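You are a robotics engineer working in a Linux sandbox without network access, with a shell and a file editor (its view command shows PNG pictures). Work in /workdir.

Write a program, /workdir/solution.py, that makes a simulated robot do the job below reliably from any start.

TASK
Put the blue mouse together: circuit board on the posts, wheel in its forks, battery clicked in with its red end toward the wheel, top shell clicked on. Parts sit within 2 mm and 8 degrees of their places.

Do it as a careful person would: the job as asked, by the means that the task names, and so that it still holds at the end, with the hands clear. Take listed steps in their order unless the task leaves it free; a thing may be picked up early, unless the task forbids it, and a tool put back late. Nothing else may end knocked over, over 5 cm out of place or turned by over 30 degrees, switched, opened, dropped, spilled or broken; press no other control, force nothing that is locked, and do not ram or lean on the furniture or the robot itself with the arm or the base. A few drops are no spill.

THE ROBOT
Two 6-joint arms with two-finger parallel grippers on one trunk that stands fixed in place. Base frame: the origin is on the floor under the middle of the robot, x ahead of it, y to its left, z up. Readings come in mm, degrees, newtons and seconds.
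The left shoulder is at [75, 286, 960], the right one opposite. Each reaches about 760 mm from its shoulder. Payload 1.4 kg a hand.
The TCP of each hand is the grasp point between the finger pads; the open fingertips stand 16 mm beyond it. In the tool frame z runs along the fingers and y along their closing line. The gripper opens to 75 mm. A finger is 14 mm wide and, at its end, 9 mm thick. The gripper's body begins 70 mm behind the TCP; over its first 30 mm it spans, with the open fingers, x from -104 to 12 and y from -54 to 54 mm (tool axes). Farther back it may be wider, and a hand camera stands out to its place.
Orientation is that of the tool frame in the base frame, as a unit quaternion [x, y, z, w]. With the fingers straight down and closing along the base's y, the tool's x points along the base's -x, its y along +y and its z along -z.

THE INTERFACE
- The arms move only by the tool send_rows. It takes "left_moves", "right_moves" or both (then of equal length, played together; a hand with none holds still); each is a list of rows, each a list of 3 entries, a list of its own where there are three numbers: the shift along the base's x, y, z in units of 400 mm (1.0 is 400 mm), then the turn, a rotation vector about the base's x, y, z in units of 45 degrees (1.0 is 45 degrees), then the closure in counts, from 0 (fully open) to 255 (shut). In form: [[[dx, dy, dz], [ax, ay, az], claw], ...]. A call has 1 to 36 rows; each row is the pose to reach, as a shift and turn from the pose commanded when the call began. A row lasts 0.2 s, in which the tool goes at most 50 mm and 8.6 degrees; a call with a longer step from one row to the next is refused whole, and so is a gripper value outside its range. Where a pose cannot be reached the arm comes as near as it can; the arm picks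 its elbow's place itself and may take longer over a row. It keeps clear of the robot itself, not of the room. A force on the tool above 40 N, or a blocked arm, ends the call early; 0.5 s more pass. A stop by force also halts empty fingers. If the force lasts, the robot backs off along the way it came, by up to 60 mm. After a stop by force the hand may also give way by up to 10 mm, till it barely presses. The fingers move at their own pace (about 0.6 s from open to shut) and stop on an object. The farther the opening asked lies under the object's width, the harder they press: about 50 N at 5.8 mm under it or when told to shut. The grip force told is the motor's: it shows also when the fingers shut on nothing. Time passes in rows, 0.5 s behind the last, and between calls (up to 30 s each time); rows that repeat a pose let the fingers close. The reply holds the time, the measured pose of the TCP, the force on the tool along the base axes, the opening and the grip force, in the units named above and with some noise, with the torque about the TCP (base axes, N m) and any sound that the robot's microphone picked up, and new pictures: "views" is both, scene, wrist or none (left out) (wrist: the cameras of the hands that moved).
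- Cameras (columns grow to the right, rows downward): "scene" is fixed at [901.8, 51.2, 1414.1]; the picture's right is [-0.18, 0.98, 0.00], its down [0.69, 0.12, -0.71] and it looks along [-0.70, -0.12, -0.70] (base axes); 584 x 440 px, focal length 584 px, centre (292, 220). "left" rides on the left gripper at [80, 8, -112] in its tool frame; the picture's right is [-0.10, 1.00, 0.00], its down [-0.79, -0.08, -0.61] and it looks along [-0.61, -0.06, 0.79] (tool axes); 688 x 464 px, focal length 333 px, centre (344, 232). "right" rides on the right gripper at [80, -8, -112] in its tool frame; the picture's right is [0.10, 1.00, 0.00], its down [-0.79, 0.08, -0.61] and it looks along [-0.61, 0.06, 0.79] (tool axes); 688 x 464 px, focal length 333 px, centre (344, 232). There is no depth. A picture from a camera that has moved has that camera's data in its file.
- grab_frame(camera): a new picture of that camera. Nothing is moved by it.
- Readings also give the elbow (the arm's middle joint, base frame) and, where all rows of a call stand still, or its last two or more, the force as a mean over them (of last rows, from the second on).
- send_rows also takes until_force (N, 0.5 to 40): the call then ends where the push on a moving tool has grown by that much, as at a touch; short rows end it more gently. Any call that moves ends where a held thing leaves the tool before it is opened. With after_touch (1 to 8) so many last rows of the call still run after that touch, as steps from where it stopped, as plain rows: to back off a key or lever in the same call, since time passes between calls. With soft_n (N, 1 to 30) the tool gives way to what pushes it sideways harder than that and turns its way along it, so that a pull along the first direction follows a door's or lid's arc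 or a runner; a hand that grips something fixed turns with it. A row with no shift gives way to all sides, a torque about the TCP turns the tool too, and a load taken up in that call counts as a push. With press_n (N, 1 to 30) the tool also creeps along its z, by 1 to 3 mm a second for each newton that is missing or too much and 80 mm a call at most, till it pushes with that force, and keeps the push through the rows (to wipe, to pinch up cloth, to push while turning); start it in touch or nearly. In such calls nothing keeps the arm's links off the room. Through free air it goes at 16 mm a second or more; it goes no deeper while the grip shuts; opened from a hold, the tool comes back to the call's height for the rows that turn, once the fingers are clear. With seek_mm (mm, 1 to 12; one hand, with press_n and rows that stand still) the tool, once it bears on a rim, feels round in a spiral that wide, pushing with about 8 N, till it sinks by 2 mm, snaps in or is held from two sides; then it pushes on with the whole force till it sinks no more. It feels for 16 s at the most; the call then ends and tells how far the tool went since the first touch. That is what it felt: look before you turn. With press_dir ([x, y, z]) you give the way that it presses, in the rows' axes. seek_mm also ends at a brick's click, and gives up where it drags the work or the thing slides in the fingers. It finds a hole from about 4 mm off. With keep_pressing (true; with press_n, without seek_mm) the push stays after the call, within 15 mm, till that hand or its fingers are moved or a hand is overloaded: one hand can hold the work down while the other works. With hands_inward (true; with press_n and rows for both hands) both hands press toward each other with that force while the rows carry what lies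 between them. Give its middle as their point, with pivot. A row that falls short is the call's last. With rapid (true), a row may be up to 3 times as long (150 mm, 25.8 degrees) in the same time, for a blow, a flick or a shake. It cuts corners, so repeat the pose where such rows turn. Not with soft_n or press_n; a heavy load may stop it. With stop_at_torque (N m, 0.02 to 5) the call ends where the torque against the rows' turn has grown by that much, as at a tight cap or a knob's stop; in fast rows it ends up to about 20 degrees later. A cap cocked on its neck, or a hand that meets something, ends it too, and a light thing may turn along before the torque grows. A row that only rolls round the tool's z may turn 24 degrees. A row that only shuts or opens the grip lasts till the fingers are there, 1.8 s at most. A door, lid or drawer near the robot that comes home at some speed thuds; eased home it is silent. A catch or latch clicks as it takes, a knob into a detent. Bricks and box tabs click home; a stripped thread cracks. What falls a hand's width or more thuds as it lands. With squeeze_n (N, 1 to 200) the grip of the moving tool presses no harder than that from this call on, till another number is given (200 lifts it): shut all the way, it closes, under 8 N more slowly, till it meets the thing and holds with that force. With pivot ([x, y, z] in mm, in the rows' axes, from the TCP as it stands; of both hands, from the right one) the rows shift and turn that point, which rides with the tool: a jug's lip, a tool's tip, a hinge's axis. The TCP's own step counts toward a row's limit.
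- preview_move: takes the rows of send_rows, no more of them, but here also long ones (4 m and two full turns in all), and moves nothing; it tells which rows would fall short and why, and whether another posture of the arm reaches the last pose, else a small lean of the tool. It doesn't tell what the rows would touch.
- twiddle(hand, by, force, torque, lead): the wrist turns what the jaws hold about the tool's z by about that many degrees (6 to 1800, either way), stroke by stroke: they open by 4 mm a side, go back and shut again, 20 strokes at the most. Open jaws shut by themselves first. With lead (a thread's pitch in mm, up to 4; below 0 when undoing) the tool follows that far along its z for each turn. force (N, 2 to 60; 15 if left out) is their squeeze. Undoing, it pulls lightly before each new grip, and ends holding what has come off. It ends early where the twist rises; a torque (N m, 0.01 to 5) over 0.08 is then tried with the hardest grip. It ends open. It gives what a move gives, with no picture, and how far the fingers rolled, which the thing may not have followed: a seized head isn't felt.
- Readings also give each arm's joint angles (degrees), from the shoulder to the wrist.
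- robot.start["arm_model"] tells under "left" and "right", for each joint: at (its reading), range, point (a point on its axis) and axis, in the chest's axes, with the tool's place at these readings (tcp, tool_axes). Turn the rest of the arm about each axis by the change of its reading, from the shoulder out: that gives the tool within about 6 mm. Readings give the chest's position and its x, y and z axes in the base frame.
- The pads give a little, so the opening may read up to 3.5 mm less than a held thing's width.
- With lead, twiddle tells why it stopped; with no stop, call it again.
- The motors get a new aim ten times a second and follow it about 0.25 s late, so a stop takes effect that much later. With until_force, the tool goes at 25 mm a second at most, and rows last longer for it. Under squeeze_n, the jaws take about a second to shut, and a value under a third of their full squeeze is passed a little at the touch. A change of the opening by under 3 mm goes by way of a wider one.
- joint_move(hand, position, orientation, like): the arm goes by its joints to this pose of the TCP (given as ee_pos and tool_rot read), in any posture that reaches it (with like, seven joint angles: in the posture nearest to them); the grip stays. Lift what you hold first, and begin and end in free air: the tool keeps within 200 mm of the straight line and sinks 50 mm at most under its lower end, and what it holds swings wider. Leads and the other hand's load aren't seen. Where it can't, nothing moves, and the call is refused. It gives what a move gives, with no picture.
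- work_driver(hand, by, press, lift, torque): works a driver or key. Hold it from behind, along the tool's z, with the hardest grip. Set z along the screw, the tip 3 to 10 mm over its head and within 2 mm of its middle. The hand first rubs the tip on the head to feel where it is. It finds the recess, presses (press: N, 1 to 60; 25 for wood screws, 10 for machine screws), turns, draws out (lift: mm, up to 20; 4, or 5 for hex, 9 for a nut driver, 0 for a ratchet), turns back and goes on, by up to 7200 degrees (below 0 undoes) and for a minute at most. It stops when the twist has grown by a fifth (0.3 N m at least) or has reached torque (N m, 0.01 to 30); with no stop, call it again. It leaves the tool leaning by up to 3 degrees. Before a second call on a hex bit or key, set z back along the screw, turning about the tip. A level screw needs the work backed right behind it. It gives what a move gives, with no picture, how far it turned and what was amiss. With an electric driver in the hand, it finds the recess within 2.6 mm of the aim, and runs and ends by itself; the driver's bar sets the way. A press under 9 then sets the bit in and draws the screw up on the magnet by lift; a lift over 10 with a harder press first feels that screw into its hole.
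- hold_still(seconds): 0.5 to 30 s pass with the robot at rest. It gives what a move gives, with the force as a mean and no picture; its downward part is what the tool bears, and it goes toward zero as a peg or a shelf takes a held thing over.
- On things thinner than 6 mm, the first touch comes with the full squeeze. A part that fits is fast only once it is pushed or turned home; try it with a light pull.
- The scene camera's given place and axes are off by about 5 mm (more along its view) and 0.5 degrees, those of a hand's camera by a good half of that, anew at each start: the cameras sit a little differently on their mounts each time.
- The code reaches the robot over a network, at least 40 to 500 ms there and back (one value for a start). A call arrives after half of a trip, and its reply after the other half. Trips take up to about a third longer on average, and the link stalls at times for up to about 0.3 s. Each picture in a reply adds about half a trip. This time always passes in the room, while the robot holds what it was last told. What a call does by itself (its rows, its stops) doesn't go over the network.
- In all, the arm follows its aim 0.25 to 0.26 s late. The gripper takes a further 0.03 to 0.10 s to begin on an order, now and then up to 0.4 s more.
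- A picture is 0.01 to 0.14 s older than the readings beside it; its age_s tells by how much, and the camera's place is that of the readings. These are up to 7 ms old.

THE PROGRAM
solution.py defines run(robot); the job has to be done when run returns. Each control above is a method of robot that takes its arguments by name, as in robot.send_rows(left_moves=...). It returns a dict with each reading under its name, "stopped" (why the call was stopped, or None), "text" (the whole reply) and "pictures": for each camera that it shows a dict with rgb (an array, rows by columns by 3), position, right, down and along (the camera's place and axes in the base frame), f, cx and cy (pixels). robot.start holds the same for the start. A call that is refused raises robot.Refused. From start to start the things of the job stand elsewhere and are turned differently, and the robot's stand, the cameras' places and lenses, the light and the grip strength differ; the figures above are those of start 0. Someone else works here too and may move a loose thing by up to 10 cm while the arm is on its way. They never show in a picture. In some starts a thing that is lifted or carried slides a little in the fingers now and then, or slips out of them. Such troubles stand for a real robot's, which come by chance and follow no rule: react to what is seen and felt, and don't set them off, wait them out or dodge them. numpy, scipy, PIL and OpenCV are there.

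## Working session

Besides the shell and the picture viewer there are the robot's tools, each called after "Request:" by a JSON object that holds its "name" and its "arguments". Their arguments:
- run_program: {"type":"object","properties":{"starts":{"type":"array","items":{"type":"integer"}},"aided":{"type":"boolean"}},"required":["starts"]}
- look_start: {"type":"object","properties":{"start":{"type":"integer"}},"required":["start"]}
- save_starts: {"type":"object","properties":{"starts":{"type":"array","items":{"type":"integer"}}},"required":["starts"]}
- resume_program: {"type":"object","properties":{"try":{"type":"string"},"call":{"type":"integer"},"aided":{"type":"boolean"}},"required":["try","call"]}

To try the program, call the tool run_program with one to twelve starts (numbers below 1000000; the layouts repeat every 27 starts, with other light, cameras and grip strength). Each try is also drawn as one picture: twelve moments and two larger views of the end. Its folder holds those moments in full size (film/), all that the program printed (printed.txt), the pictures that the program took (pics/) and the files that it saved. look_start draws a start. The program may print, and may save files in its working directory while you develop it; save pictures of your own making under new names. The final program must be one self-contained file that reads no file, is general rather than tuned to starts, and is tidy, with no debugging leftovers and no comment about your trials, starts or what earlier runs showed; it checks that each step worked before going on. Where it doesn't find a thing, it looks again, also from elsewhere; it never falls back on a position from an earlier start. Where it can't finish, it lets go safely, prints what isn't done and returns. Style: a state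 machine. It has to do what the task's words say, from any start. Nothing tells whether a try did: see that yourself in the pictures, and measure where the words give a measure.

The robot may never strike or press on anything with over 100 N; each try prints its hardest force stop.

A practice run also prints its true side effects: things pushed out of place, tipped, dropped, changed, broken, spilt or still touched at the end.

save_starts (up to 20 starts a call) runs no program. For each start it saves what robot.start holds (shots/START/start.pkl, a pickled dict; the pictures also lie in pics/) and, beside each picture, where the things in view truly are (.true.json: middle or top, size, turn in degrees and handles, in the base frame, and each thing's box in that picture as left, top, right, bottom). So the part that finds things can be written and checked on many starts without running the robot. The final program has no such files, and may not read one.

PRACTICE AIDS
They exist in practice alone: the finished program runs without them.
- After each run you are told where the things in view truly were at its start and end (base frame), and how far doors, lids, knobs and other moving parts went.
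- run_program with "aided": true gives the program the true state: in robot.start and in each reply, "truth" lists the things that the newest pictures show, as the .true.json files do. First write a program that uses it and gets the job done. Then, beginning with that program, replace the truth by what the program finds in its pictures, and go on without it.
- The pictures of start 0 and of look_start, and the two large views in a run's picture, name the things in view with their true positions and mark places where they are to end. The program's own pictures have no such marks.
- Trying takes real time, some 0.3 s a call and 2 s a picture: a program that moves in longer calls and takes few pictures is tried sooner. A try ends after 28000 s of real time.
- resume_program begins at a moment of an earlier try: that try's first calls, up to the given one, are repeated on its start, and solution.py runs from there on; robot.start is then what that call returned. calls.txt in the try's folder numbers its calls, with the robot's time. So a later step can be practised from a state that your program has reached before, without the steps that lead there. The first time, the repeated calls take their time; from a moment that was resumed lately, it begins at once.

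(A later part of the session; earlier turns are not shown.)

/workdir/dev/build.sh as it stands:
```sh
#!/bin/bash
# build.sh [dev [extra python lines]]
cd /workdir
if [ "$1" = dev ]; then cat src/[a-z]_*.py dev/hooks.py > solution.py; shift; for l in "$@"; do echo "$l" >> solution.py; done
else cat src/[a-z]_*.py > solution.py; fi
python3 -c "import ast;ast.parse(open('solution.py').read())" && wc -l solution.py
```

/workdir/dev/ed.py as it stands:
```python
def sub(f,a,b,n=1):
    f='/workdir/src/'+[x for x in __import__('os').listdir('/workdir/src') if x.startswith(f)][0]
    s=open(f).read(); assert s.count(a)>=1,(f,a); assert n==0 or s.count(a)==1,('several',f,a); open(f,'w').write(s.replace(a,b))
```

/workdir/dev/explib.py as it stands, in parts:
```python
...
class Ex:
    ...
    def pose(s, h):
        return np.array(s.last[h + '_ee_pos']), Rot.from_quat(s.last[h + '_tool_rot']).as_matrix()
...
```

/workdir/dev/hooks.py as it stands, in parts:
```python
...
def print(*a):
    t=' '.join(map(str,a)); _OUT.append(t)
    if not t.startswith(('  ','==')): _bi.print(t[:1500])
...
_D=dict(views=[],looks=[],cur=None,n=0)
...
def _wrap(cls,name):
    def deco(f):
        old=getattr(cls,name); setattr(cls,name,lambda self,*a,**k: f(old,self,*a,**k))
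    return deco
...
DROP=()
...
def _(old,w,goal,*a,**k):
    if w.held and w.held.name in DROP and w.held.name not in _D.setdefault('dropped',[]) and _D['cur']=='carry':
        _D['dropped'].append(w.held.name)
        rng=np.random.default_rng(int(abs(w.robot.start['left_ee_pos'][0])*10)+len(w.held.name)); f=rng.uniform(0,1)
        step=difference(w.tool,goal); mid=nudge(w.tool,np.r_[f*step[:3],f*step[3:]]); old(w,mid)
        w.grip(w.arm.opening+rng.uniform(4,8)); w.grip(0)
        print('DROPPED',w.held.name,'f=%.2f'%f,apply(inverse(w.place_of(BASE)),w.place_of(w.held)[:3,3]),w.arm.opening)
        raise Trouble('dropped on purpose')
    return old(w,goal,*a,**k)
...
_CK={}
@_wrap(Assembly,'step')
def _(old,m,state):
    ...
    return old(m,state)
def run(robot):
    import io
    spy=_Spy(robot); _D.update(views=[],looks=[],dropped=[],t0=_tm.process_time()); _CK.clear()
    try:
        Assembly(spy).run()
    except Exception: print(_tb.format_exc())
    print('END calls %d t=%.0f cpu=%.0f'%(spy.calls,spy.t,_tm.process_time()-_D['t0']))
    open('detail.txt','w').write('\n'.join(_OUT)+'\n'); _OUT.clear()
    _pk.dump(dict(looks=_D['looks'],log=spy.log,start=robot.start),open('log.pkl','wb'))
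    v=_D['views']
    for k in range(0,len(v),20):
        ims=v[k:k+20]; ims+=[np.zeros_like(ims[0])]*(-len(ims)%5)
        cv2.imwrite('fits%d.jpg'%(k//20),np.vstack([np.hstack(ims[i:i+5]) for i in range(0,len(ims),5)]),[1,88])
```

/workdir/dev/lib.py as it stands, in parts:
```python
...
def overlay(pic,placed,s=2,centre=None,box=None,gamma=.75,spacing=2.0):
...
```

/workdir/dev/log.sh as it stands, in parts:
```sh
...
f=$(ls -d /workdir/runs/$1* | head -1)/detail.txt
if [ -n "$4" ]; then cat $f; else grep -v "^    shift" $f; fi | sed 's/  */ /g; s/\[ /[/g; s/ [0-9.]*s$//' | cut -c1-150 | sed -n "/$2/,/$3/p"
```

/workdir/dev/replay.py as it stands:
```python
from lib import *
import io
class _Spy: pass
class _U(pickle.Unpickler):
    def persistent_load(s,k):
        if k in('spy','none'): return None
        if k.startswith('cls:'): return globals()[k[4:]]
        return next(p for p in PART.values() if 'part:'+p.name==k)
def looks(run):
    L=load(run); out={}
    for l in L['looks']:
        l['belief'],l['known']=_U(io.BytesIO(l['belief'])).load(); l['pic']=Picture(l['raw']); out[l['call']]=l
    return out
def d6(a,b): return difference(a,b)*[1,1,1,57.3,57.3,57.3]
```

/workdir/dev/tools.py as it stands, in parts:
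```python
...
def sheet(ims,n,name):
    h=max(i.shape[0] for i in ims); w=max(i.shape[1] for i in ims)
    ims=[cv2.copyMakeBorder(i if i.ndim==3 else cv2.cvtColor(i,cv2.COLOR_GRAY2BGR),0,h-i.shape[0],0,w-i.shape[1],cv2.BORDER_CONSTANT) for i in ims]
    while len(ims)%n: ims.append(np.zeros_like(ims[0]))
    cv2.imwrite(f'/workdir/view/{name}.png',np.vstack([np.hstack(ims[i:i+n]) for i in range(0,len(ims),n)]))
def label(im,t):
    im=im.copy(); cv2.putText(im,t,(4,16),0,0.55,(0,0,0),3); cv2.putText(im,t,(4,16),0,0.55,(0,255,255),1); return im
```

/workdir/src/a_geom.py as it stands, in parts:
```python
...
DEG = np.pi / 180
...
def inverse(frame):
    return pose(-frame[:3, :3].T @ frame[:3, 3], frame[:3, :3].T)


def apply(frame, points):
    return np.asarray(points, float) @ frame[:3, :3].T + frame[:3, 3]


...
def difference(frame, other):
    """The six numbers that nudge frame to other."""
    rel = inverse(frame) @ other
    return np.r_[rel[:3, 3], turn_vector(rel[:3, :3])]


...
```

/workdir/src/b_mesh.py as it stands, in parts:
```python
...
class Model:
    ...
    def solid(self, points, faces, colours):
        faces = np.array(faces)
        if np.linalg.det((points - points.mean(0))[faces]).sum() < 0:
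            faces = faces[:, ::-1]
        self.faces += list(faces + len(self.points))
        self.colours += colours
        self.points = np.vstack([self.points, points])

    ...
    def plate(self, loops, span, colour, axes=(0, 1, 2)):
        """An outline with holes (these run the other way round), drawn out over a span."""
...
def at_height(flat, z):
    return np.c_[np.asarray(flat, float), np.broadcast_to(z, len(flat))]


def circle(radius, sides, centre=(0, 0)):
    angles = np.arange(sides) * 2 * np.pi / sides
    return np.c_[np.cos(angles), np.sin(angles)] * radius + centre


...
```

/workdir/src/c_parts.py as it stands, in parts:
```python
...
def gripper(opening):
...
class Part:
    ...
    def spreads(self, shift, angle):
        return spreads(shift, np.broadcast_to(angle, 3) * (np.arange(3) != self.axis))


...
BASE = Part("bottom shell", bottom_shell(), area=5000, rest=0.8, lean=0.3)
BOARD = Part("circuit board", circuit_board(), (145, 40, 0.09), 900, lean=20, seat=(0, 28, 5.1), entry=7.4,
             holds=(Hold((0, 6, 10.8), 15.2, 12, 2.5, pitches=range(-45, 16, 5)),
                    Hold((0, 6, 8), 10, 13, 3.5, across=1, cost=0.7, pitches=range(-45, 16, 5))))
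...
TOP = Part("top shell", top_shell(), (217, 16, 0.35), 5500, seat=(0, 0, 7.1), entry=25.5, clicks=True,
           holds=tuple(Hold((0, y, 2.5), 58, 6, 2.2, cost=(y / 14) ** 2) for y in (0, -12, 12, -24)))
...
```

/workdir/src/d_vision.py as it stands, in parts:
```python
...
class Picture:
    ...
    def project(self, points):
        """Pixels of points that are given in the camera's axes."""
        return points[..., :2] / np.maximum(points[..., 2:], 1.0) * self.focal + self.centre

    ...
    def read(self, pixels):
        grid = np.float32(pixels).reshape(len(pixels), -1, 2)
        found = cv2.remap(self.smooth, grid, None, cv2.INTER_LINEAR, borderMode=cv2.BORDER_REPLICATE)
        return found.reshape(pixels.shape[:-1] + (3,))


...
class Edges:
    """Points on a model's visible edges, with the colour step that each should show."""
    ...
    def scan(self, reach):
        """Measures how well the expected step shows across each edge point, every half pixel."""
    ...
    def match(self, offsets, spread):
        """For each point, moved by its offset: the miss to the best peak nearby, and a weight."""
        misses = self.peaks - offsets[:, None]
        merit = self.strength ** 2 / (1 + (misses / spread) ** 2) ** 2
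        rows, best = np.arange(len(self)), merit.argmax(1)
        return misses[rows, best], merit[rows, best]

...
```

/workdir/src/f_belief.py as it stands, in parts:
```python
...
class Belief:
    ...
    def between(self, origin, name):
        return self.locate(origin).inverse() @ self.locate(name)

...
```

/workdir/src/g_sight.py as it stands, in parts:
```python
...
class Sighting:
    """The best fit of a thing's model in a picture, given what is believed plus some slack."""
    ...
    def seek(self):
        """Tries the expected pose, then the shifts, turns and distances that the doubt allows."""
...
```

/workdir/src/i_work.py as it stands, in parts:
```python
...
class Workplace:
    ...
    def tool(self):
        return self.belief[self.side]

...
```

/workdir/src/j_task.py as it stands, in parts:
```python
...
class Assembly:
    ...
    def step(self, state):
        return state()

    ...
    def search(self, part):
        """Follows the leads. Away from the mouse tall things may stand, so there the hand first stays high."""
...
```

```bash
cd /workdir && cat runs/034_start124/detail.txt | sed 's/  */ /g; s/\[ /[/g' | cut -c1-140 | sed -n '/== reach circuit/,/== find wheel/p' | grep -vE "^ (shift|exert|==)" | sed 's/ [0-9.]*s$//' | grep -v "^== \(recover\|align\|carry\)" | head -110
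```

```text
== reach circuit board #7 t=16 cpu=6 ('left', (0, 6, 10.8), 0, False, 1, 0, 0, '')
 grip #8 27.2 -> 27.1 0.1 F [0.1 0.1 -0.1]
 travel #9 left [315.6 38.5 842.2] miss [-0. 1.6 -3.1] q [42. 37. 87. 58. 75. -23.] F [-0.4 0. 0.8]
 look #10 left camera fingers *0.73 s0.8 d0.1 n258
 bottom shell ok *0.59 s1.1 d1.6 n744 [417. 15.3 768.3]
 circuit board ok *0.73 s1.6 d1.0 n422 [-80.8 -90.8 -1.8 -10.7 8.5 71.6]
 look #13 left camera fingers *0.70 s0.6 d0.1 n258
 circuit board ok *0.74 s0.8 d0.7 n446 [-80.8 -90.7 -1.6 -10.5 8.5 71.7]
 look #16 left camera fingers *0.61 s0.6 d0.1 n258
 circuit board ok *0.73 s1.3 d0.8 n450 [-80.9 -90.7 -1.5 -10.4 8.6 71.7]
== pick circuit board #16 t=30 cpu=7
 grip #17 0.0 -> 14.0 58.1 F [-0.1 -0. 0.6]
 look #19 left camera
 circuit board ok *0.76 s1.0 d1.5 n360 [-82.4 -91.2 27.3 -9.5 8.8 71.6]
 travel #20 left [443.5 40.1 844.2] miss [0.8 1.7 -2.4] q [39. 48. 69. 66. 87. -98.] F [0.1 -0.3 -0.2]
 look #21 left camera
 circuit board ok *0.65 s0.8 d0.7 n355 [1.4 -1.4 47. -0. -0.5 0.2]
 bottom shell ok *0.55 s0.8 d1.5 n469 | 0.54 s0.6 d1.5 n483 | 0.55 s0.4 d1.5 n474 [417.2 14.1 766.8]
 look #24 left camera
 circuit board ok *0.53 s0.3 d0.1 n361 | 0.55 s0.2 d0.8 n351 [1.3 1.4 23.8 -0.2 -1. 0.2]
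 bottom shell ok *0.55 s0.7 d0.4 n473 | 0.55 s0.5 d0.4 n473 | 0.55 s0.2 d0.4 n474 [417.3 13.9 766.4]
 look #28 left camera
 circuit board ok *0.45 s0.4 d0.1 n348 | 0.47 s0.1 d0.2 n353 [0.8 0.8 12.5 -0.3 -0.9 0.2]
 bottom shell ok *0.51 s2.0 d1.0 n514 | 0.51 s0.5 d1.0 n516 | 0.51 s0.4 d1.1 n505 [417.6 13.6 766.7]
== insert circuit board #32 t=56 cpu=11
Setback with the circuit board: it has stopped 6 mm above its seat.
 travel #44 left [443.4 39.1 844.2] miss [-0.4 0.2 -2.8] q [39. 49. 67. 68. 87. -99.] F [-0.1 -0.2 0.3]
 look #45 left camera
 circuit board ok *0.75 s0.6 d0.1 n354 [0.9 -0.1 47.2 -0.3 0.2 -0. ]
 bottom shell ok *0.56 s1.8 d1.8 n424 | 0.56 s0.5 d1.7 n424 | 0.56 s0.4 d1.7 n419 [417.5 13.7 766.2]
 look #48 left camera
 circuit board ok *0.56 s0.4 d0.1 n355 | 0.58 s0.2 d0.6 n346 [0.9 -0.1 24.7 -0.1 -0.3 -0.1]
 bottom shell ok *0.56 s0.9 d0.5 n461 | 0.56 s0.5 d0.6 n460 | 0.56 s0.2 d0.5 n462 [417.5 13.7 766.1]
 look #52 left camera
 circuit board ok *0.45 s0.4 d0.2 n344 | 0.46 s0.1 d0.2 n347 [1.1 -0.2 12.2 -0.2 -0.3 -0. ]
 bottom shell ok *0.50 s0.6 d0.3 n530 | 0.50 s0.2 d0.3 n529 | 0.51 s0.2 d0.3 n516 [417.6 13.6 766.1]
== insert circuit board #56 t=95 cpu=15
Setback with the circuit board: it has stopped 5 mm above its seat.
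 travel #67 left [444.5 40.1 843.6] miss [0.4 0.3 2.7] q [39. 49. 67. 67. 88. -98.] F [2.1 -1.9 0.4]
 look #68 left camera
 circuit board ok *0.72 s0.3 d0.1 n359 [0.2 1.2 41.9 -0.1 0.5 -0.1]
 bottom shell ok *0.57 s1.7 d1.5 n424 | 0.57 s0.5 d1.4 n425 | 0.57 s0.3 d1.5 n422 [417.6 13.5 766.3]
 look #71 left camera
 circuit board ok *0.55 s0.2 d0.1 n349 | 0.57 s0.2 d0.6 n344 [0. 0.6 22.8 -0.2 -0.1 -0.3]
 bottom shell ok *0.56 s0.9 d0.6 n459 | 0.56 s0.2 d0.6 n460 | 0.57 s0.1 d0.6 n449 [417.7 13.4 766.2]
 look #74 left camera
 circuit board ok *0.48 s0.3 d0.0 n351 | 0.48 s0.2 d0.5 n347 [0. 2.1 13. -0.3 -0.4 -0.4]
 bottom shell ok *0.51 s0.7 d0.5 n493 | 0.51 s0.7 d0.5 n485 | 0.52 s0.2 d0.4 n476 [417.8 13.4 766. ]
== insert circuit board #78 t=131 cpu=18
Setback with the circuit board: it has stopped 5 mm above its seat.
 travel #89 left [444.1 39.3 843.6] miss [0.3 -0.1 1.5] q [39. 50. 66. 68. 88. -99.] F [1. -0.6 -0.1]
 look #90 left camera
 circuit board ok *0.73 s0.3 d0.1 n346 [-0.1 0.5 42.9 -0.4 0.6 -0.4]
 bottom shell ok *0.57 s1.4 d1.2 n432 | 0.57 s0.4 d1.1 n433 | 0.58 s0.3 d1.1 n432 [417.7 13.4 765.7]
 look #93 left camera
 circuit board ok *0.58 s0.3 d0.2 n347 | 0.58 s0.2 d0.9 n349 [0.5 0.5 24.6 0.1 -0.2 0.1]
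 bottom shell ok *0.57 s1.9 d1.5 n455 | 0.57 s0.6 d1.6 n451 | 0.56 s0.3 d1.5 n455 [417.7 13.5 765.7]
 look #97 left camera
 circuit board ok *0.48 s0.3 d0.1 n349 | 0.48 s0.1 d0.2 n353 [0.8 0.6 11. 0.1 0. 0.2]
 bottom shell ok *0.48 s0.3 d0.1 n529 | 0.48 s0.2 d0.1 n534 | 0.50 s0.2 d0.2 n512 [417.7 13.4 765.6]
== insert circuit board #98 t=164 cpu=23
Setback with the circuit board: it has stopped 5 mm above its seat.
 travel #110 left [444.6 38.9 843.3] miss [0.8 0.5 4.2] q [39. 50. 66. 68. 88. -98.] F [2.9 -2.6 -0.2]
 look #111 left camera
 circuit board ok *0.71 s0.3 d0.1 n348 [0.9 -0.3 40.5 -0.1 0.9 0.1]
 bottom shell ok *0.56 s1.5 d1.3 n434 | 0.56 s0.6 d1.3 n428 | 0.55 s0.3 d1.3 n426 [417.8 13.2 766.1]
 look #114 left camera
 circuit board ok *0.58 s0.4 d0.1 n349 | 0.58 s0.3 d1.0 n347 [0.8 0.1 23.4 -0.2 0.3 0. ]
 bottom shell ok *0.56 s0.8 d0.5 n475 | 0.56 s0.7 d0.6 n477 | 0.55 s0.2 d0.6 n475 [417.8 13.2 766. ]
 look #117 left camera
 circuit board ok *0.47 s0.8 d0.3 n347 | 0.46 s0.2 d0.3 n345 [0.7 0.6 13.6 -0.5 0.3 0. ]
 bottom shell ok *0.50 s0.6 d0.2 n521 | 0.50 s0.4 d0.2 n522 | 0.51 s0.3 d0.3 n516 [417.9 13.1 766. ]
== insert circuit board #118 t=197 cpu=28
Setback with the circuit board: it has stopped 5 mm above its seat.
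 travel #130 left [443.7 39.4 843.7] miss [-0.1 -0.6 3.5] q [39. 50. 66. 68. 89. -98.] F [2.8 -2.2 -0.5]
 look #131 left camera
 circuit board ok *0.68 s0.9 d0.4 n354 [-0.8 1.3 41.1 0.2 1.1 -0.2]
 bottom shell ok *0.55 s1.7 d1.4 n413 | 0.55 s0.5 d1.5 n418 | 0.55 s0.3 d1.5 n413 [417.8 13. 766.2]
 look #134 left camera
 circuit board ok *0.58 s0.4 d0.2 n345 | 0.60 s0.1 d0.5 n350 [-0.4 0.3 24.9 0.3 0.3 -0.1]
 bottom shell ok *0.58 s0.9 d0.7 n433 | 0.58 s0.6 d0.7 n429 | 0.58 s0.3 d0.7 n432 [417.9 12.9 766.1]
 look #137 left camera
 circuit board ok *0.47 s0.4 d0.1 n344 | 0.47 s0.1 d0.2 n352 [0. 0.5 12.2 0.1 0.1 0.1]
 bottom shell ok *0.49 s0.6 d0.4 n520 | 0.49 s0.6 d0.5 n518 | 0.49 s0.2 d0.4 n514 [418. 12.8 766.1]
== insert circuit board #140 t=233 cpu=33
== release circuit board #149 t=247 cpu=33
 grip #150 27.2 -> 27.1 0.0 F [-0.1 0.1 -0.1]
== inspect circuit board #152 t=253 cpu=33
 look #153 left camera fingers *0.94 s1.4 d0.7 n255
 bottom shell ok *0.55 s1.0 d0.9 n681 | 0.55 s0.7 d0.9 n683 | 0.55 s0.4 d0.9 n680 [418.3 12.9 766.1]
 circuit board ok *0.57 s0.9 d1.6 n396 | 0.56 s0.5 d2.2 n399 [0.6 0.4 0.6 0.2 -0.1 -0.6]
== choose circuit board #153 t=253 cpu=34
== find wheel #153 t=253 cpu=34
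```

```bash
cd /workdir/dev && cat > v1.py <<'E'
import sys
from replay import *
# v1.py RUN:call ... : the belief after the look's fits, drawn large round the board
ims=[]
for a in sys.argv[1:]:
    run,c=a.split(':'); L=looks(run); c=int(c); l=L[c]; b=l['belief']; pic=l['pic']; side=l['camera'].split()[0]
    hand=(gripper(b.arms[side].opening),b.between(l['camera'],side).frame)
    s=Sighting(b,pic,l['camera'],BOARD.name,BOARD.model,[hand,(BASE.model,b.between(l['camera'],BASE.name).frame)],BOARD.spreads(.2,.3)).seek()
    t=Sighting(b,pic,l['camera'],BASE.name,BASE.model,[hand,(BOARD.model,s.fit.frame)],0).seek()
    cen=pic.project(apply(t.fit.frame,(0,15,8))); z=5.0; size=(800,640)
    ims.append(label(overlay(pic,[],z,cen,size),a))
    im=overlay(pic,[],z,cen,size); lo=cen-np.array(size)/2/z
    for q,col in ((s,(0,255,255)),(t,(0,255,0))):
        e=Edges(pic,q.model,q.fit.frame,q.others,1.5); e.scan(3); w=e.match(np.zeros(len(e)),1.2)[1]
        for u,ww in zip((e.pixels-lo)*z,w): cv2.circle(im,tuple(np.round(u*8).astype(int)),8,col if ww>0.2 else (0,0,255),-1,cv2.LINE_AA,3)
    ims.append(label(im,'%.2f %.2f'%(s.score,t.score)))
    print(a,d6(pose(BOARD.seat),inverse(t.fit.frame)@s.fit.frame).round(2))
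sheet(ims,2,'a')
E
python3 v1.py 034_start124:21 034_start124:28
```

```text
034_start124:21 [ 2.7  -1.4  46.82 -0.25 -0.84  0.15]
034_start124:28 [ 0.86  1.77 12.55 -0.35 -1.09  0.43]
```

View /workdir/view/a.png

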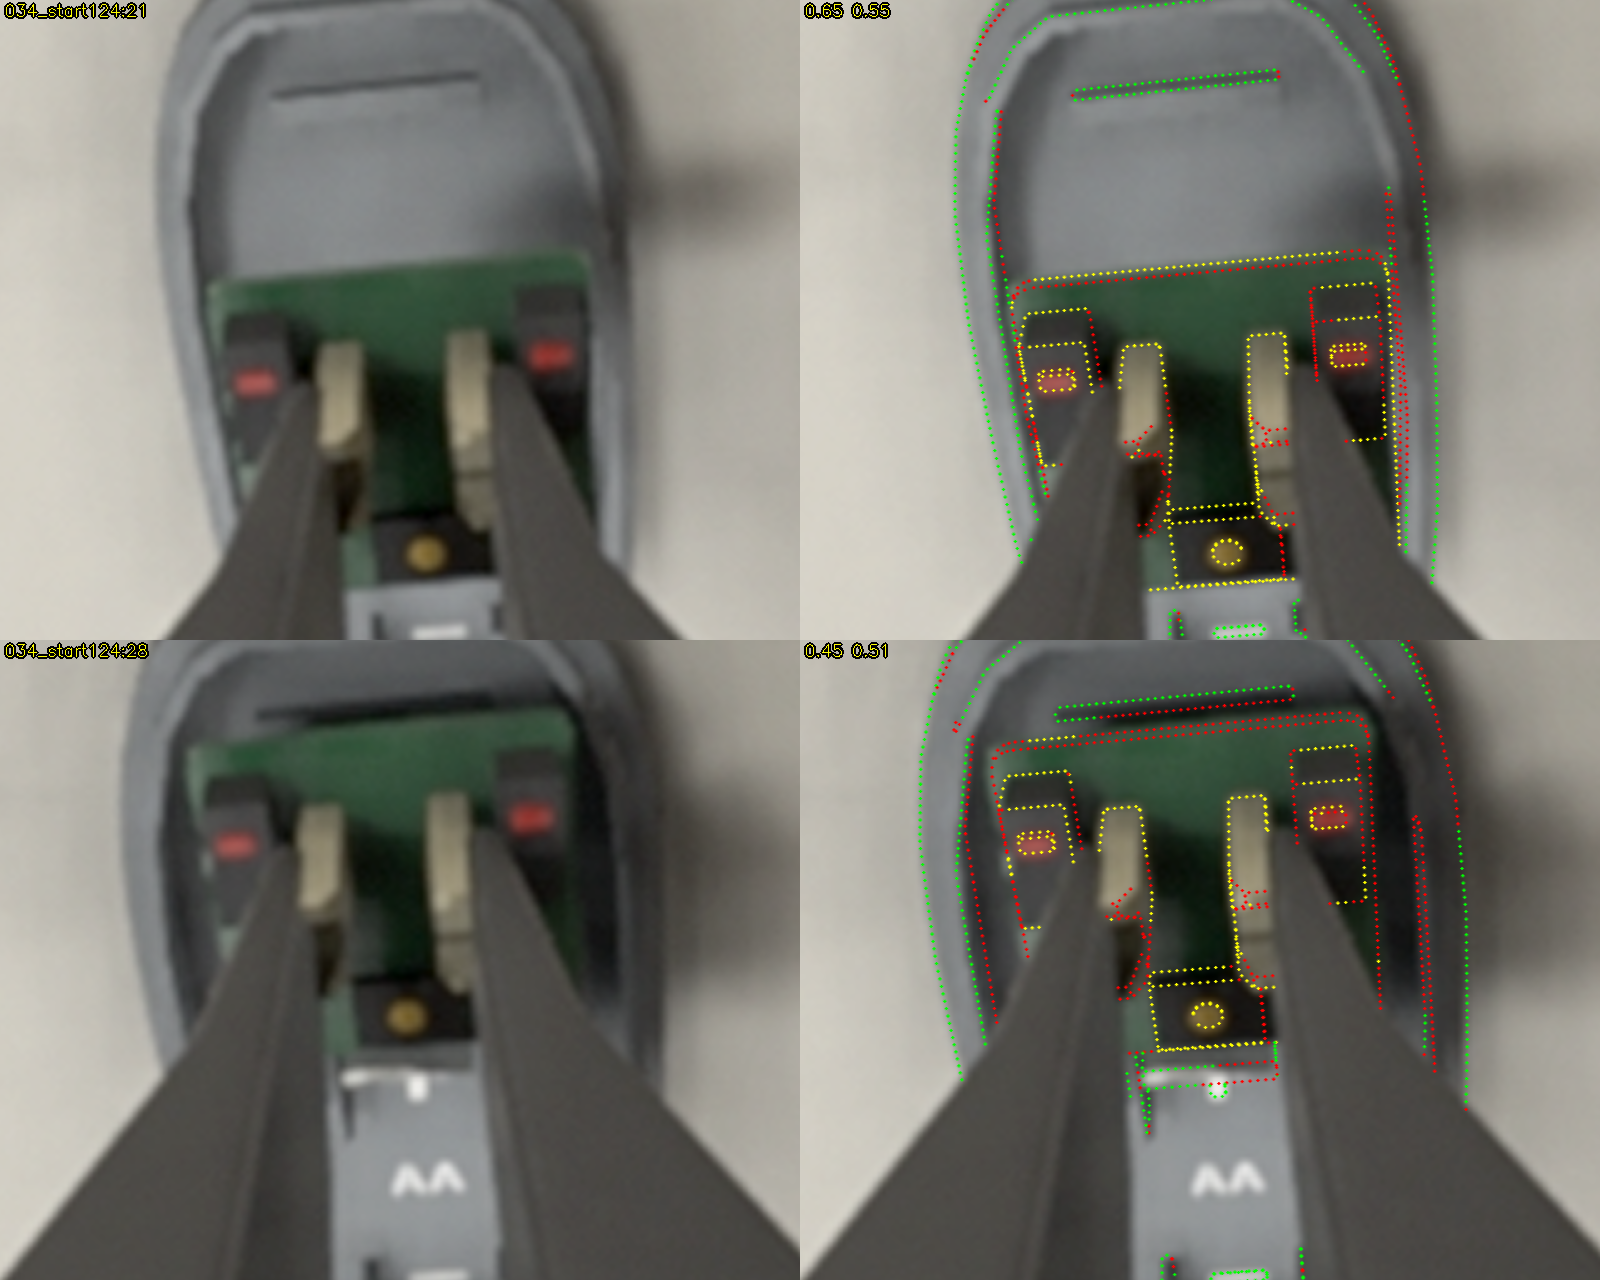

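```bash
cd /workdir && python3 - <<'E'
import glob,re,numpy as np
for f in sorted(glob.glob('runs/0[23]*/detail.txt')):
    t=open(f).read()
    if 'circuit board: it has stopped' not in t: continue
    g=re.findall(r'== reach circuit.*?\((\'.*)\)',t)
    seq=[]
    for m in re.finditer(r'== insert circuit.*?(?=\n==)',t,re.S):
        gaps=re.findall(r'gap (-?[\d.]+)',m.group(0))
        seq.append((gaps[-1] if gaps else '?')+('x' if 'Setback' in m.group(0) else ''))
    print(f.split('/')[1],g[-1],' '.join(seq))
G=[]
for f in sorted(glob.glob('runs/0[23]*/detail.txt')):
    t=open(f).read()
    m=re.search(r'== insert circuit.*?(?=\n==)',t,re.S)
    if m and 'Setback' not in m.group(0):
        gaps=re.findall(r'gap (-?[\d.]+)',m.group(0)); g=re.findall(r'== reach circuit.*?\((\'.*)\)',t)[-1].replace('False, ','')
        if gaps: G.append((eval(g)[3],eval(g)[2],float(gaps[-1])))
G=np.array(G)
for fa in (-1,1):
    for ac in (0,1):
        x=G[(G[:,0]==fa)&(G[:,1]==ac),2]; print(fa,ac,len(x),x.mean().round(2),x.std().round(2))
E
```

```text
020_start31 'left', (0, 6, 10.8), 0, 1, 15, 4, '' 4.4x 5.9x 5.0x -1.5
021_start31 'left', (0, 6, 10.8), 0, 1, 15, 8, '' 4.9x -1.2
021_start50 'right', (0, 6, 8), 1, -1, -10, 4, '' 8.8x 0.6
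022_start33 'left', (0, 6, 10.8), 0, 1, 15, 0, '' 5.3x -0.9
025_start43 'left', (0, 6, 10.8), 0, 1, 0, 0, '' 5.7x 0.3
026_start34 'left', (0, 6, 10.8), 0, 1, 0, 0, '' 5.7x 5.5x 5.4x -1.2
027_start62 'right', (0, 6, 10.8), 0, -1, -10, 0, '' 6.0x -0.5
027_start66 'left', (0, 6, 8), 1, 1, -20, 0, '' 6.3x -0.3
029_start109 'right', (0, 6, 8), 1, -1, 10, 0, '' 12.1x 12.4x 12.3x 11.9x 6.3x 5.3x 7.3x -1.2
032_start57 'left', (0, 6, 10.8), 0, False, 1, 15, 0, '' 5.3x -0.6
032_start62 'left', (0, 6, 10.8), 0, False, -1, -5, 0, '' 5.6x -0.6
033_start111 'left', (0, 6, 10.8), 0, False, 1, 15, 0, '' 5.3x -1.0
033_start114 'left', (0, 6, 10.8), 0, False, 1, 15, 0, '' 5.6x 1.8
033_start118 'left', (0, 6, 10.8), 0, False, -1, 0, 0, '' 6.1x -0.1
034_start124 'left', (0, 6, 10.8), 0, False, 1, 0, 0, '' 6.2x 5.2x 5.4x 4.9x 5.1x -0.3
034_start133 'left', (0, 6, 10.8), 0, False, -1, 0, 0, '' 7.0x 0.8
-1 0 40 -0.29 0.43
-1 1 5 -1.04 0.35
1 0 15 -1.07 0.32
1 1 4 -0.32 0.27
```

```bash
cd /workdir/dev && cat > v2.py <<'E'
import sys,glob,re,os
from replay import *
for f in sorted(glob.glob('../runs/03[34]*/detail.txt')):
    run=f.split('/')[2]; t=open(f).read()
    g=eval(re.findall(r'== reach circuit.*?\((\'.*)\)',t)[-1].replace('False, ',''))
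    m=[x for x in re.findall(r'== insert circuit.*?(?=\n==)',t,re.S) if 'Setback' not in x][0]; gap=re.findall(r'gap (-?[\d.]+)',m)[-1]
    L=looks(run); out=[]; ref=None
    for c,l in L.items():
        b=l['belief']; side=l['camera'].split()[0]
        if b.parents.get(BOARD.name)!=side or l['state'] not in('pick','carry','align'): continue
        if l['state']=='pick': out=[]; ref=None
        hand=(gripper(b.arms[side].opening),b.between(l['camera'],side).frame)
        s=Sighting(b,l['pic'],l['camera'],BOARD.name,BOARD.model,[hand,(BASE.model,b.between(l['camera'],BASE.name).frame)],BOARD.spreads(2,2)).seek()
        d=np.linalg.norm(s.fit.frame[:3,3]); p=np.linalg.norm(s.guess[:3,3])
        if ref is None: ref=d
        out.append('%.2f:%+.1f(%+.1f)'%(s.score,d-ref,p-ref))
    print(run[4:],g[2:5],'gap',gap,'fails',t.count('board: it has stopped'),' '.join(out[:5]))
E
python3 v2.py
```

```text
start111 (0, 1, 15) gap -1.0 fails 1 0.70:+0.0(+0.9) 0.65:+1.7(+0.2) 0.51:+1.0(+0.6) 0.49:+0.6(+0.7) 0.68:+1.1(+0.7)
start112 (0, 1, 15) gap -0.9 fails 0 0.82:+0.0(-0.4) 0.78:-0.0(-0.0) 0.66:-0.5(-0.0) 0.50:-1.3(-0.2)
start113 (0, 1, 0) gap -1.4 fails 0 0.87:+0.0(+0.2) 0.68:+1.5(+0.0) 0.65:+0.6(+0.5) 0.61:+1.0(+0.5)
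start114 (0, 1, 15) gap 1.8 fails 1 0.72:+0.0(-0.8) 0.62:-0.0(-0.2) 0.52:+0.4(-0.2) 0.46:-1.3(+0.1) 0.68:-0.4(-0.2)
start115 (0, 1, 0) gap -1.0 fails 0 0.82:+0.0(-0.9) 0.82:-0.3(-0.3) 0.80:+0.6(-0.4) 0.73:+0.7(-0.1)
start116 (0, -1, -5) gap -1.2 fails 0 1.05:+0.0(-0.5) 0.91:+2.1(-0.1) 0.91:+2.3(+2.2) 0.81:+2.4(+2.3)
start117 (0, -1, -15) gap 0.2 fails 0 0.91:+0.0(+0.2) 0.92:+3.4(+0.0) 0.83:+3.7(+3.6) 0.78:+3.3(+3.6)
start118 (0, -1, 0) gap -0.1 fails 1 0.83:+0.0(+0.5) 0.86:+0.1(+0.1) 0.74:-0.1(+0.1) 0.69:-0.3(+0.1) 0.82:-0.0(-0.0)
start119 (0, 1, 5) gap -1.1 fails 0 0.83:+0.0(-0.5) 0.75:+0.7(-0.2) 0.68:+0.5(+0.1) 0.63:+0.4(+0.1)
start120 (0, -1, -15) gap -0.6 fails 0 0.90:+0.0(+0.5) 0.89:-0.0(+0.1) 0.82:-0.0(+0.1) 0.75:-0.1(+0.0)
start121 (0, 1, 0) gap -0.7 fails 0 0.94:+0.0(-0.3) 0.91:+0.0(-0.0) 0.76:-0.2(+0.0) 0.65:-0.3(-0.0)
start122 (1, 1, -15) gap -0.3 fails 0 0.92:+0.0(-0.9) 0.74:+1.8(-0.2) 0.74:+1.7(+1.9) 0.70:+1.7(+1.8)
start109 (0, -1, -15) gap -0.9 fails 0 0.63:+0.0(+1.1) 0.74:+0.3(+0.0) 0.65:-0.1(+0.1) 0.57:-0.8(+0.1)
start123 (0, -1, -15) gap -0.1 fails 0 1.05:+0.0(+0.2) 1.00:+2.4(+0.0) 0.94:+2.5(+2.5) 0.86:+2.5(+2.5)
start124 (0, 1, 0) gap -0.3 fails 5 0.76:+0.0(-1.5) 0.67:+1.0(-0.3) 0.55:+0.6(+0.0) 0.47:+0.0(+0.1) 0.75:+0.1(+0.1)
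start125 (0, -1, 0) gap 0.3 fails 0 1.02:+0.0(-0.3) 0.99:-0.1(-0.0) 0.94:-0.3(-0.1) 0.81:-0.2(-0.1)
start126 (0, -1, -10) gap -0.2 fails 0 0.85:+0.0(-0.7) 0.85:+0.1(-0.1) 0.75:-0.1(-0.0) 0.72:-0.4(-0.0)
start127 (0, -1, 10) gap 0.1 fails 0 0.76:+0.0(+0.3) 0.85:-0.2(-0.0) 0.74:-0.2(-0.1) 0.67:-0.6(-0.2)
start128 (0, -1, -10) gap -0.8 fails 0 0.94:+0.0(+0.0) 0.90:-0.1(+0.0) 0.82:-0.4(-0.0) 0.80:-0.2(-0.1)
start129 (0, -1, 0) gap -0.3 fails 0 0.92:+0.0(-0.0) 0.85:-0.1(+0.0) 0.74:-0.2(-0.0) 0.69:-0.5(-0.1)
start130 (1, 1, -5) gap -0.6 fails 0 0.97:+0.0(-0.1) 0.83:+2.8(+0.0) 0.79:+2.8(+2.8) 0.79:+3.0(+2.8)
start131 (1, -1, 0) gap -0.5 fails 0 0.93:+0.0(+0.6) 0.87:-0.3(+0.0) 0.81:-0.6(-0.1) 0.73:-0.5(-0.3)
start132 (0, -1, 5) gap 0.5 fails 0 0.98:+0.0(+0.1) 0.90:-0.4(-0.1) 0.81:-0.5(-0.3) 0.71:-0.6(-0.3)
start133 (0, -1, 0) gap 0.8 fails 1 0.82:+0.0(+0.6) 0.84:+0.2(+0.1) 0.73:+0.0(+0.2) 0.61:+2.6(+0.2) 0.72:+6.1(+2.9)
```

```bash
cd /workdir && cat runs/0[23]*/printed.txt | grep -E "^Setback" | sed 's/[0-9]\+ mm/N mm/' | sort | uniq -c | sort -rn; ls runs | cut -c1-3 | uniq -c | tail -16; awk 'length>120' src/*.py
```

```text
     36 Setback with the circuit board: it has stopped N mm above its seat.
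     32 Setback with the circuit board: it is not seen where it lay.
     27 Setback with the wheel: something is in the fingers' way.
     23 Setback with the wheel: there is no way to grasp it.
     19 Setback with the wheel: the arm fell short of a pose.
     16 Setback with the wheel: dropped on purpose.
     16 Setback with the battery: something is in the fingers' way.
     15 Setback with the circuit board: the circuit board was not found.
     13 Setback with the wheel: the wheel was not found.
     12 Setback with the top shell: there was no room for a finger beside it.
     11 Setback with the battery: dropped on purpose.
      7 Setback with the wheel: the fingers have not closed on it.
      6 Setback with the top shell: the fingers have not closed on it.
      6 Setback with the circuit board: dropped on purpose.
      4 Setback with the top shell: dropped on purpose.
      4 Setback with the circuit board: there is no way to grasp it.
      2 Setback with the battery: the bottom shell was not where it had been.
      1 Setback with the wheel: it is not seen where it lay.
      1 Setback with the wheel: it has stopped N mm above its seat.
      1 Setback with the top shell: the bottom shell was not where it had been.
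      1 Setback with the top shell: the arm was stopped: stopped in row 7 (right hand): the held thing left the tool; the commanded pose is now the measured one.
      1 Setback with the top shell: the arm was stopped: stopped in row 6 (right hand): the held thing left the tool; the commanded pose is now the measured one.
      1 Setback with the top shell: it has stopped N mm above its seat.
      1 Setback with the circuit board: the bottom shell is not seen.
      1 Setback with the circuit board: the arm fell short of a pose.
      1 Setback with the circuit board: it is not seen in the fingers.
      1 Setback with the battery: the bottom shell is not seen.
      1 Setback with the battery: the battery was not found.
      1 Setback with the battery: the arm was stopped: stopped in row 6 (right hand): the held thing left the tool; the commanded pose is now the measured one.
      1 Setback with the battery: not seated: circuit board.
      1 Setback with the battery: it is not seen where it lay.
      1 019
      6 020
      6 021
      6 022
      1 023
      2 024
      6 025
     10 026
      6 027
     10 028
      2 029
      6 030
      6 031
      4 032
     12 033
     12 034
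        if np.linalg.norm(difference(inverse(self.belief.frames[part.name]), self.grasp.tool(held=True))[3:]) > 22 * DEG:
```

```bash
cd /workdir && cat src/b_*; sed -n 1,12p src/c_parts.py
```

```text
# ---------------------------------------------------------------- models of the things

class Model:
    """A coloured triangle mesh made of closed solids."""

    def __init__(self):
        self.points, self.faces, self.colours, self.lines = np.zeros((0, 3)), [], [], []

    def solid(self, points, faces, colours):
        faces = np.array(faces)
        if np.linalg.det((points - points.mean(0))[faces]).sum() < 0:
            faces = faces[:, ::-1]
        self.faces += list(faces + len(self.points))
        self.colours += colours
        self.points = np.vstack([self.points, points])

    def loft(self, rings, colours):
        """Joins rings of points and caps both ends; one colour, or one per cap and band."""
        n, last = len(rings[0]), len(rings) - 1
        colours = colours if isinstance(colours, list) else [colours] * (last + 2)
        faces = [(0, i + 1, i) for i in range(1, n - 1)]
        paint = [colours[0]] * (n - 2)
        for k, i in itertools.product(range(last), range(n)):
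            a, b = k * n + i, k * n + (i + 1) % n
            faces += [(a, b, b + n), (a, b + n, a + n)]
            paint += [colours[k + 1]] * 2
        faces += [(last * n, last * n + i, last * n + i + 1) for i in range(1, n - 1)]
        self.solid(np.vstack(rings).astype(float), faces, paint + [colours[-1]] * (n - 2))

    def box(self, xs, ys, zs, colour):
        corners = [(xs[0], ys[0]), (xs[1], ys[0]), (xs[1], ys[1]), (xs[0], ys[1])]
        self.loft([at_height(corners, z) for z in zs], colour)

    def lathe(self, origin, axis, profile, colours, sides=20):
        """A solid of revolution; the profile holds (radius, place along the axis)."""
        u = np.roll(axis, 1)
        ring = circle(1 / np.sqrt(np.sinc(2 / sides)), sides) @ np.array([u, np.cross(axis, u)])
        self.loft([np.asarray(origin) + r * ring + h * axis for r, h in profile], colours)

    def plate(self, loops, span, colour, axes=(0, 1, 2)):
        """An outline with holes (these run the other way round), drawn out over a span."""
        flat = np.vstack(loops).astype(float)
        contours = [np.float32(loop) for loop in loops]
        cap = []
        for face in Delaunay(flat).simplices:
            middle = tuple(flat[face].mean(0))
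            if sum(cv2.pointPolygonTest(c, middle, False) > 0 for c in contours) == 1:
                cap.append(face)
        n, first = len(flat), 0
        faces = [f[::-1] for f in cap] + [f + n for f in cap]
        for loop in loops:
            for i in range(len(loop)):
                a, b = first + i, first + (i + 1) % len(loop)
                faces += [(a, b, b + n), (a, b + n, a + n)]
            first += len(loop)
        points = np.zeros((2 * n, 3))
        points[:, list(axes)] = np.vstack([at_height(flat, h) for h in span])
        self.solid(points, faces, [colour] * len(faces))

    def seam(self, points):
        """A thin dark line on the surface."""
        first = len(self.points)
        self.lines += [(first + i, first + i + 1) for i in range(len(points) - 1)]
        self.points = np.vstack([self.points, points])

    def include(self, other, place):
        first = len(self.points)
        self.faces += list(other.faces + first)
        self.colours += list(other.colours)
        self.lines += list(other.lines + first)
        self.points = np.vstack([self.points, other.points + place])

    def finish(self, clarity=1.0, likeness=None, size_doubt=0.003, exact=None):
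        """Finds the edges. Clarity and likeness tell how well the real thing's edges and colours match the model's,
        size_doubt how far its apparent size may be off. Points that are not exact only hide what lies behind."""
        self.clarity, self.likeness, self.size_doubt = clarity, likeness, size_doubt
        self.faces, self.colours = np.array(self.faces), np.array(self.colours, float)
        a, b, c = self.points[self.faces].transpose(1, 0, 2)
        self.normals = unit(np.cross(b - a, c - a))
        shared = {}
        for index, face in enumerate(self.faces.tolist()):
            for i in range(3):
                shared.setdefault(tuple(sorted((face[i], face[i - 1]))), []).append(index)
        shared = {ends: sides for ends, sides in shared.items()
                  if len(sides) == 2 and (exact is None or exact[list(ends)].all())}
        self.edges, self.sides = np.array(list(shared)), np.array(list(shared.values()))
        one, two = self.sides.T
        self.sharp = ((self.normals[one] * self.normals[two]).sum(1) < np.cos(38 * DEG)) | (
            self.colours[one] != self.colours[two]).any(1)
        self.lines = np.array(self.lines, int).reshape(-1, 2)
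        self.length = np.ptp(self.points, axis=0).max()
        return self


def at_height(flat, z):
    return np.c_[np.asarray(flat, float), np.broadcast_to(z, len(flat))]


def circle(radius, sides, centre=(0, 0)):
    angles = np.arange(sides) * 2 * np.pi / sides
    return np.c_[np.cos(angles), np.sin(angles)] * radius + centre


def mirrored(half):
    """A closed outline from its right half, which is listed from back to front."""
    half = np.asarray(half, float)
    return np.vstack([half, half[::-1] * (-1, 1)])


def rounded(xs, ys, radius, steps=3):
    corners = [(xs[1] - radius, ys[1] - radius), (xs[0] + radius, ys[1] - radius),
               (xs[0] + radius, ys[0] + radius), (xs[1] - radius, ys[0] + radius)]
    return np.array([np.add(corner, (radius * np.cos(a), radius * np.sin(a)))
                     for k, corner in enumerate(corners)
                     for a in (k + np.linspace(0, 1, steps + 1)) * np.pi / 2])


GREY, WHITE, STEEL, DULL = (100, 106, 110), (215, 215, 205), (175, 172, 160), (120, 120, 116)
GREEN, BLACK, CREAM, RED = (50, 100, 65), (48, 48, 48), (190, 180, 135), (195, 45, 45)
GOLD, ORANGE, BLUE, PALE = (200, 150, 50), (215, 100, 30), (45, 90, 170), (165, 165, 160)
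DARK, TAUPE, SAND = (25, 30, 45), (120, 112, 102), (160, 152, 142)

# Each part's x points to the mouse's right, its y to the mouse's front (the wheel's end), its z up.
STATIONS = 58 * np.array([-1, -.965, -.91, -.83, -.72, -.55, -.3, 0, .3, .55, .72, .83, .91, .965, 1])


def half_width(y):
    return 29.05 * (1 - np.abs(y / 59.55) ** 3.17) ** (1 / 3.17)
```

```bash
cd /workdir && grep -l "held thing left" runs/*/printed.txt | while read f; do echo "--- $f"; cat $f | cut -c1-140 | uniq -c; done; grep -l "DROPPED" runs/*/printed.txt | while read f; do echo "$f $(grep -o '^DROPPED [a-z]*' $f | tr '\n' ' ') $(grep -E '^(The mouse|Not done)' $f)"; done
```

```text
--- runs/020_start28/printed.txt
      1 Setback with the circuit board: it is not seen where it lay.
      1 Setback with the top shell: the arm was stopped: stopped in row 6 (right hand): the held thing left the tool; the commanded pose is now the 
      1 The mouse is put together.
      1 END calls 249 t=448 cpu=79
--- runs/028_start103/printed.txt
      1 Setback with the top shell: the arm was stopped: stopped in row 7 (right hand): the held thing left the tool; the commanded pose is now the 
      1 The mouse is put together.
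--- runs/030_start57/printed.txt
      1 DROPPED battery f=0.27 [46.6 -7.  33.1] 0.0
      1 Setback with the battery: dropped on purpose.
      2 Setback with the battery: something is in the fingers' way.
      1 Setback with the battery: the arm was stopped: stopped in row 6 (right hand): the held thing left the tool; the commanded pose is now the me
      3 Setback with the battery: something is in the fingers' way.
      1 Not done: battery, top shell.
      1 END calls 198 t=435 cpu=99
runs/027_start54/printed.txt DROPPED circuit DROPPED wheel  Not done: wheel, battery, top shell.
runs/027_start57/printed.txt DROPPED circuit DROPPED wheel  Not done: wheel, battery, top shell.
runs/027_start59/printed.txt DROPPED circuit DROPPED wheel  Not done: wheel, battery, top shell.
runs/027_start62/printed.txt DROPPED circuit DROPPED wheel  Not done: wheel, battery, top shell.
runs/027_start64/printed.txt DROPPED circuit DROPPED wheel  Not done: wheel, battery, top shell.
runs/027_start66/printed.txt DROPPED circuit DROPPED wheel  Not done: wheel, battery, top shell.
runs/030_start54/printed.txt DROPPED battery DROPPED top  The mouse is put together.
runs/030_start57/printed.txt DROPPED battery  Not done: battery, top shell.
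runs/030_start59/printed.txt DROPPED battery DROPPED top  The mouse is put together.
runs/030_start62/printed.txt DROPPED battery DROPPED top  The mouse is put together.
runs/030_start64/printed.txt DROPPED battery DROPPED top  The mouse is put together.
runs/030_start66/printed.txt DROPPED battery  Not done: battery, top shell.
runs/031_start54/printed.txt DROPPED wheel DROPPED battery  The mouse is put together.
runs/031_start57/printed.txt DROPPED wheel  Not done: wheel, battery, top shell.
runs/031_start59/printed.txt DROPPED wheel DROPPED battery  The mouse is put together.
runs/031_start62/printed.txt DROPPED wheel  Not done: wheel, battery, top shell.
runs/031_start64/printed.txt DROPPED wheel  Not done: wheel, battery, top shell.
runs/031_start66/printed.txt DROPPED wheel  Not done: wheel, battery, top shell.
runs/032_start57/printed.txt DROPPED wheel DROPPED battery  The mouse is put together.
runs/032_start62/printed.txt DROPPED wheel DROPPED battery  The mouse is put together.
runs/032_start64/printed.txt DROPPED wheel DROPPED battery  The mouse is put together.
runs/032_start66/printed.txt DROPPED wheel  Not done: wheel, battery, top shell.
```

```bash
cd /workdir/dev && cat > /tmp/x.py <<'E'
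from ed import sub
sub('j','''NUDGES = ((0, 0), (0, -0.8), (0, 0.8), (0, 0), (0.7, 0), (-0.7, 0))     # from the seat, for each try with one grasp''',
 '''NUDGES = ((0, 0), (0, -0.8), (-0.8, -0.4), (0.8, -0.4), (0, 0.7), (0, 0))   # from the seat, for each try with a grasp''')
sub('j','''        if np.linalg.norm(difference(inverse(self.belief.frames[part.name]), self.grasp.tool(held=True))[3:]) > 22 * DEG:
''','''        slip = difference(inverse(self.belief.frames[part.name]), self.grasp.tool(held=True))
        if np.linalg.norm(slip[3:]) > 22 * DEG:
''')
sub('j','''                state = self.step(state)
            except (Trouble, self.work.robot.Refused) as trouble:''','''                state = state()
            except (Trouble, self.work.robot.Refused, np.linalg.LinAlgError) as trouble:''')
sub('j','''    def step(self, state):
        return state()

''','')
sub('b','''def plate(self, loops, span, colour, axes=(0, 1, 2)):''','''def plate(self, loops, span, colour):''')
sub('b','''        points = np.zeros((2 * n, 3))
        points[:, list(axes)] = np.vstack([at_height(flat, h) for h in span])
        self.solid(points, faces, [colour] * len(faces))''','''        self.solid(np.vstack([at_height(flat, z) for z in span]), faces, [colour] * len(faces))''')
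E
PYTHONPATH=. python3 /tmp/x.py && python3 - <<'E'
t=open('hooks.py').read()
a=t.index("@_wrap(Assembly,'step')"); b=t.index("def run(robot):")
t=t[:a]+'''def _trace(name):
    old=getattr(Assembly,name)
    def new(m):
        spy=m.work.robot; _D['cur']=name; _D['m']=m; _D['travels']=0
        print('== %s %s  #%d t=%.0f cpu=%.0f'%(name,m.part.name if m.part else '',spy.calls,spy.t,_tm.process_time()-_D['t0']),
              *([(m.grasp.side,m.grasp.hold.point,m.grasp.hold.across,m.grasp.hold.spare,m.grasp.facing,m.grasp.pitch,m.grasp.lean,'stopover' if m.stopover is not None else '')] if name=='reach' else []))
        return old(m)
    setattr(Assembly,name,new)
for _n in 'survey choose find plan reach make_room pick carry align insert release inspect set_down recover give_up finish'.split(): _trace(_n)
'''+t[b:]
t=t.replace("""    if w.held and w.held.name in DROP and w.held.name not in _D.setdefault('dropped',[]) and _D['cur']=='carry':
""","""    _D['travels']=_D.get('travels',0)+1
    late=w.held is TOP and int(abs(w.robot.start['left_ee_pos'][1])*10)%3>0
    if w.held and w.held.name in DROP and w.held.name not in _D.setdefault('dropped',[]) and _D['cur']=='carry' and _D['travels']==1+late:
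""").replace("'f=%.2f'%f,","'f=%.2f'%f,'late'*late,")
open('hooks.py','w').write(t)
E
cd .. && dev/build.sh dev "DROP=('circuit board','top shell')"
```

```text
2022 solution.py
```

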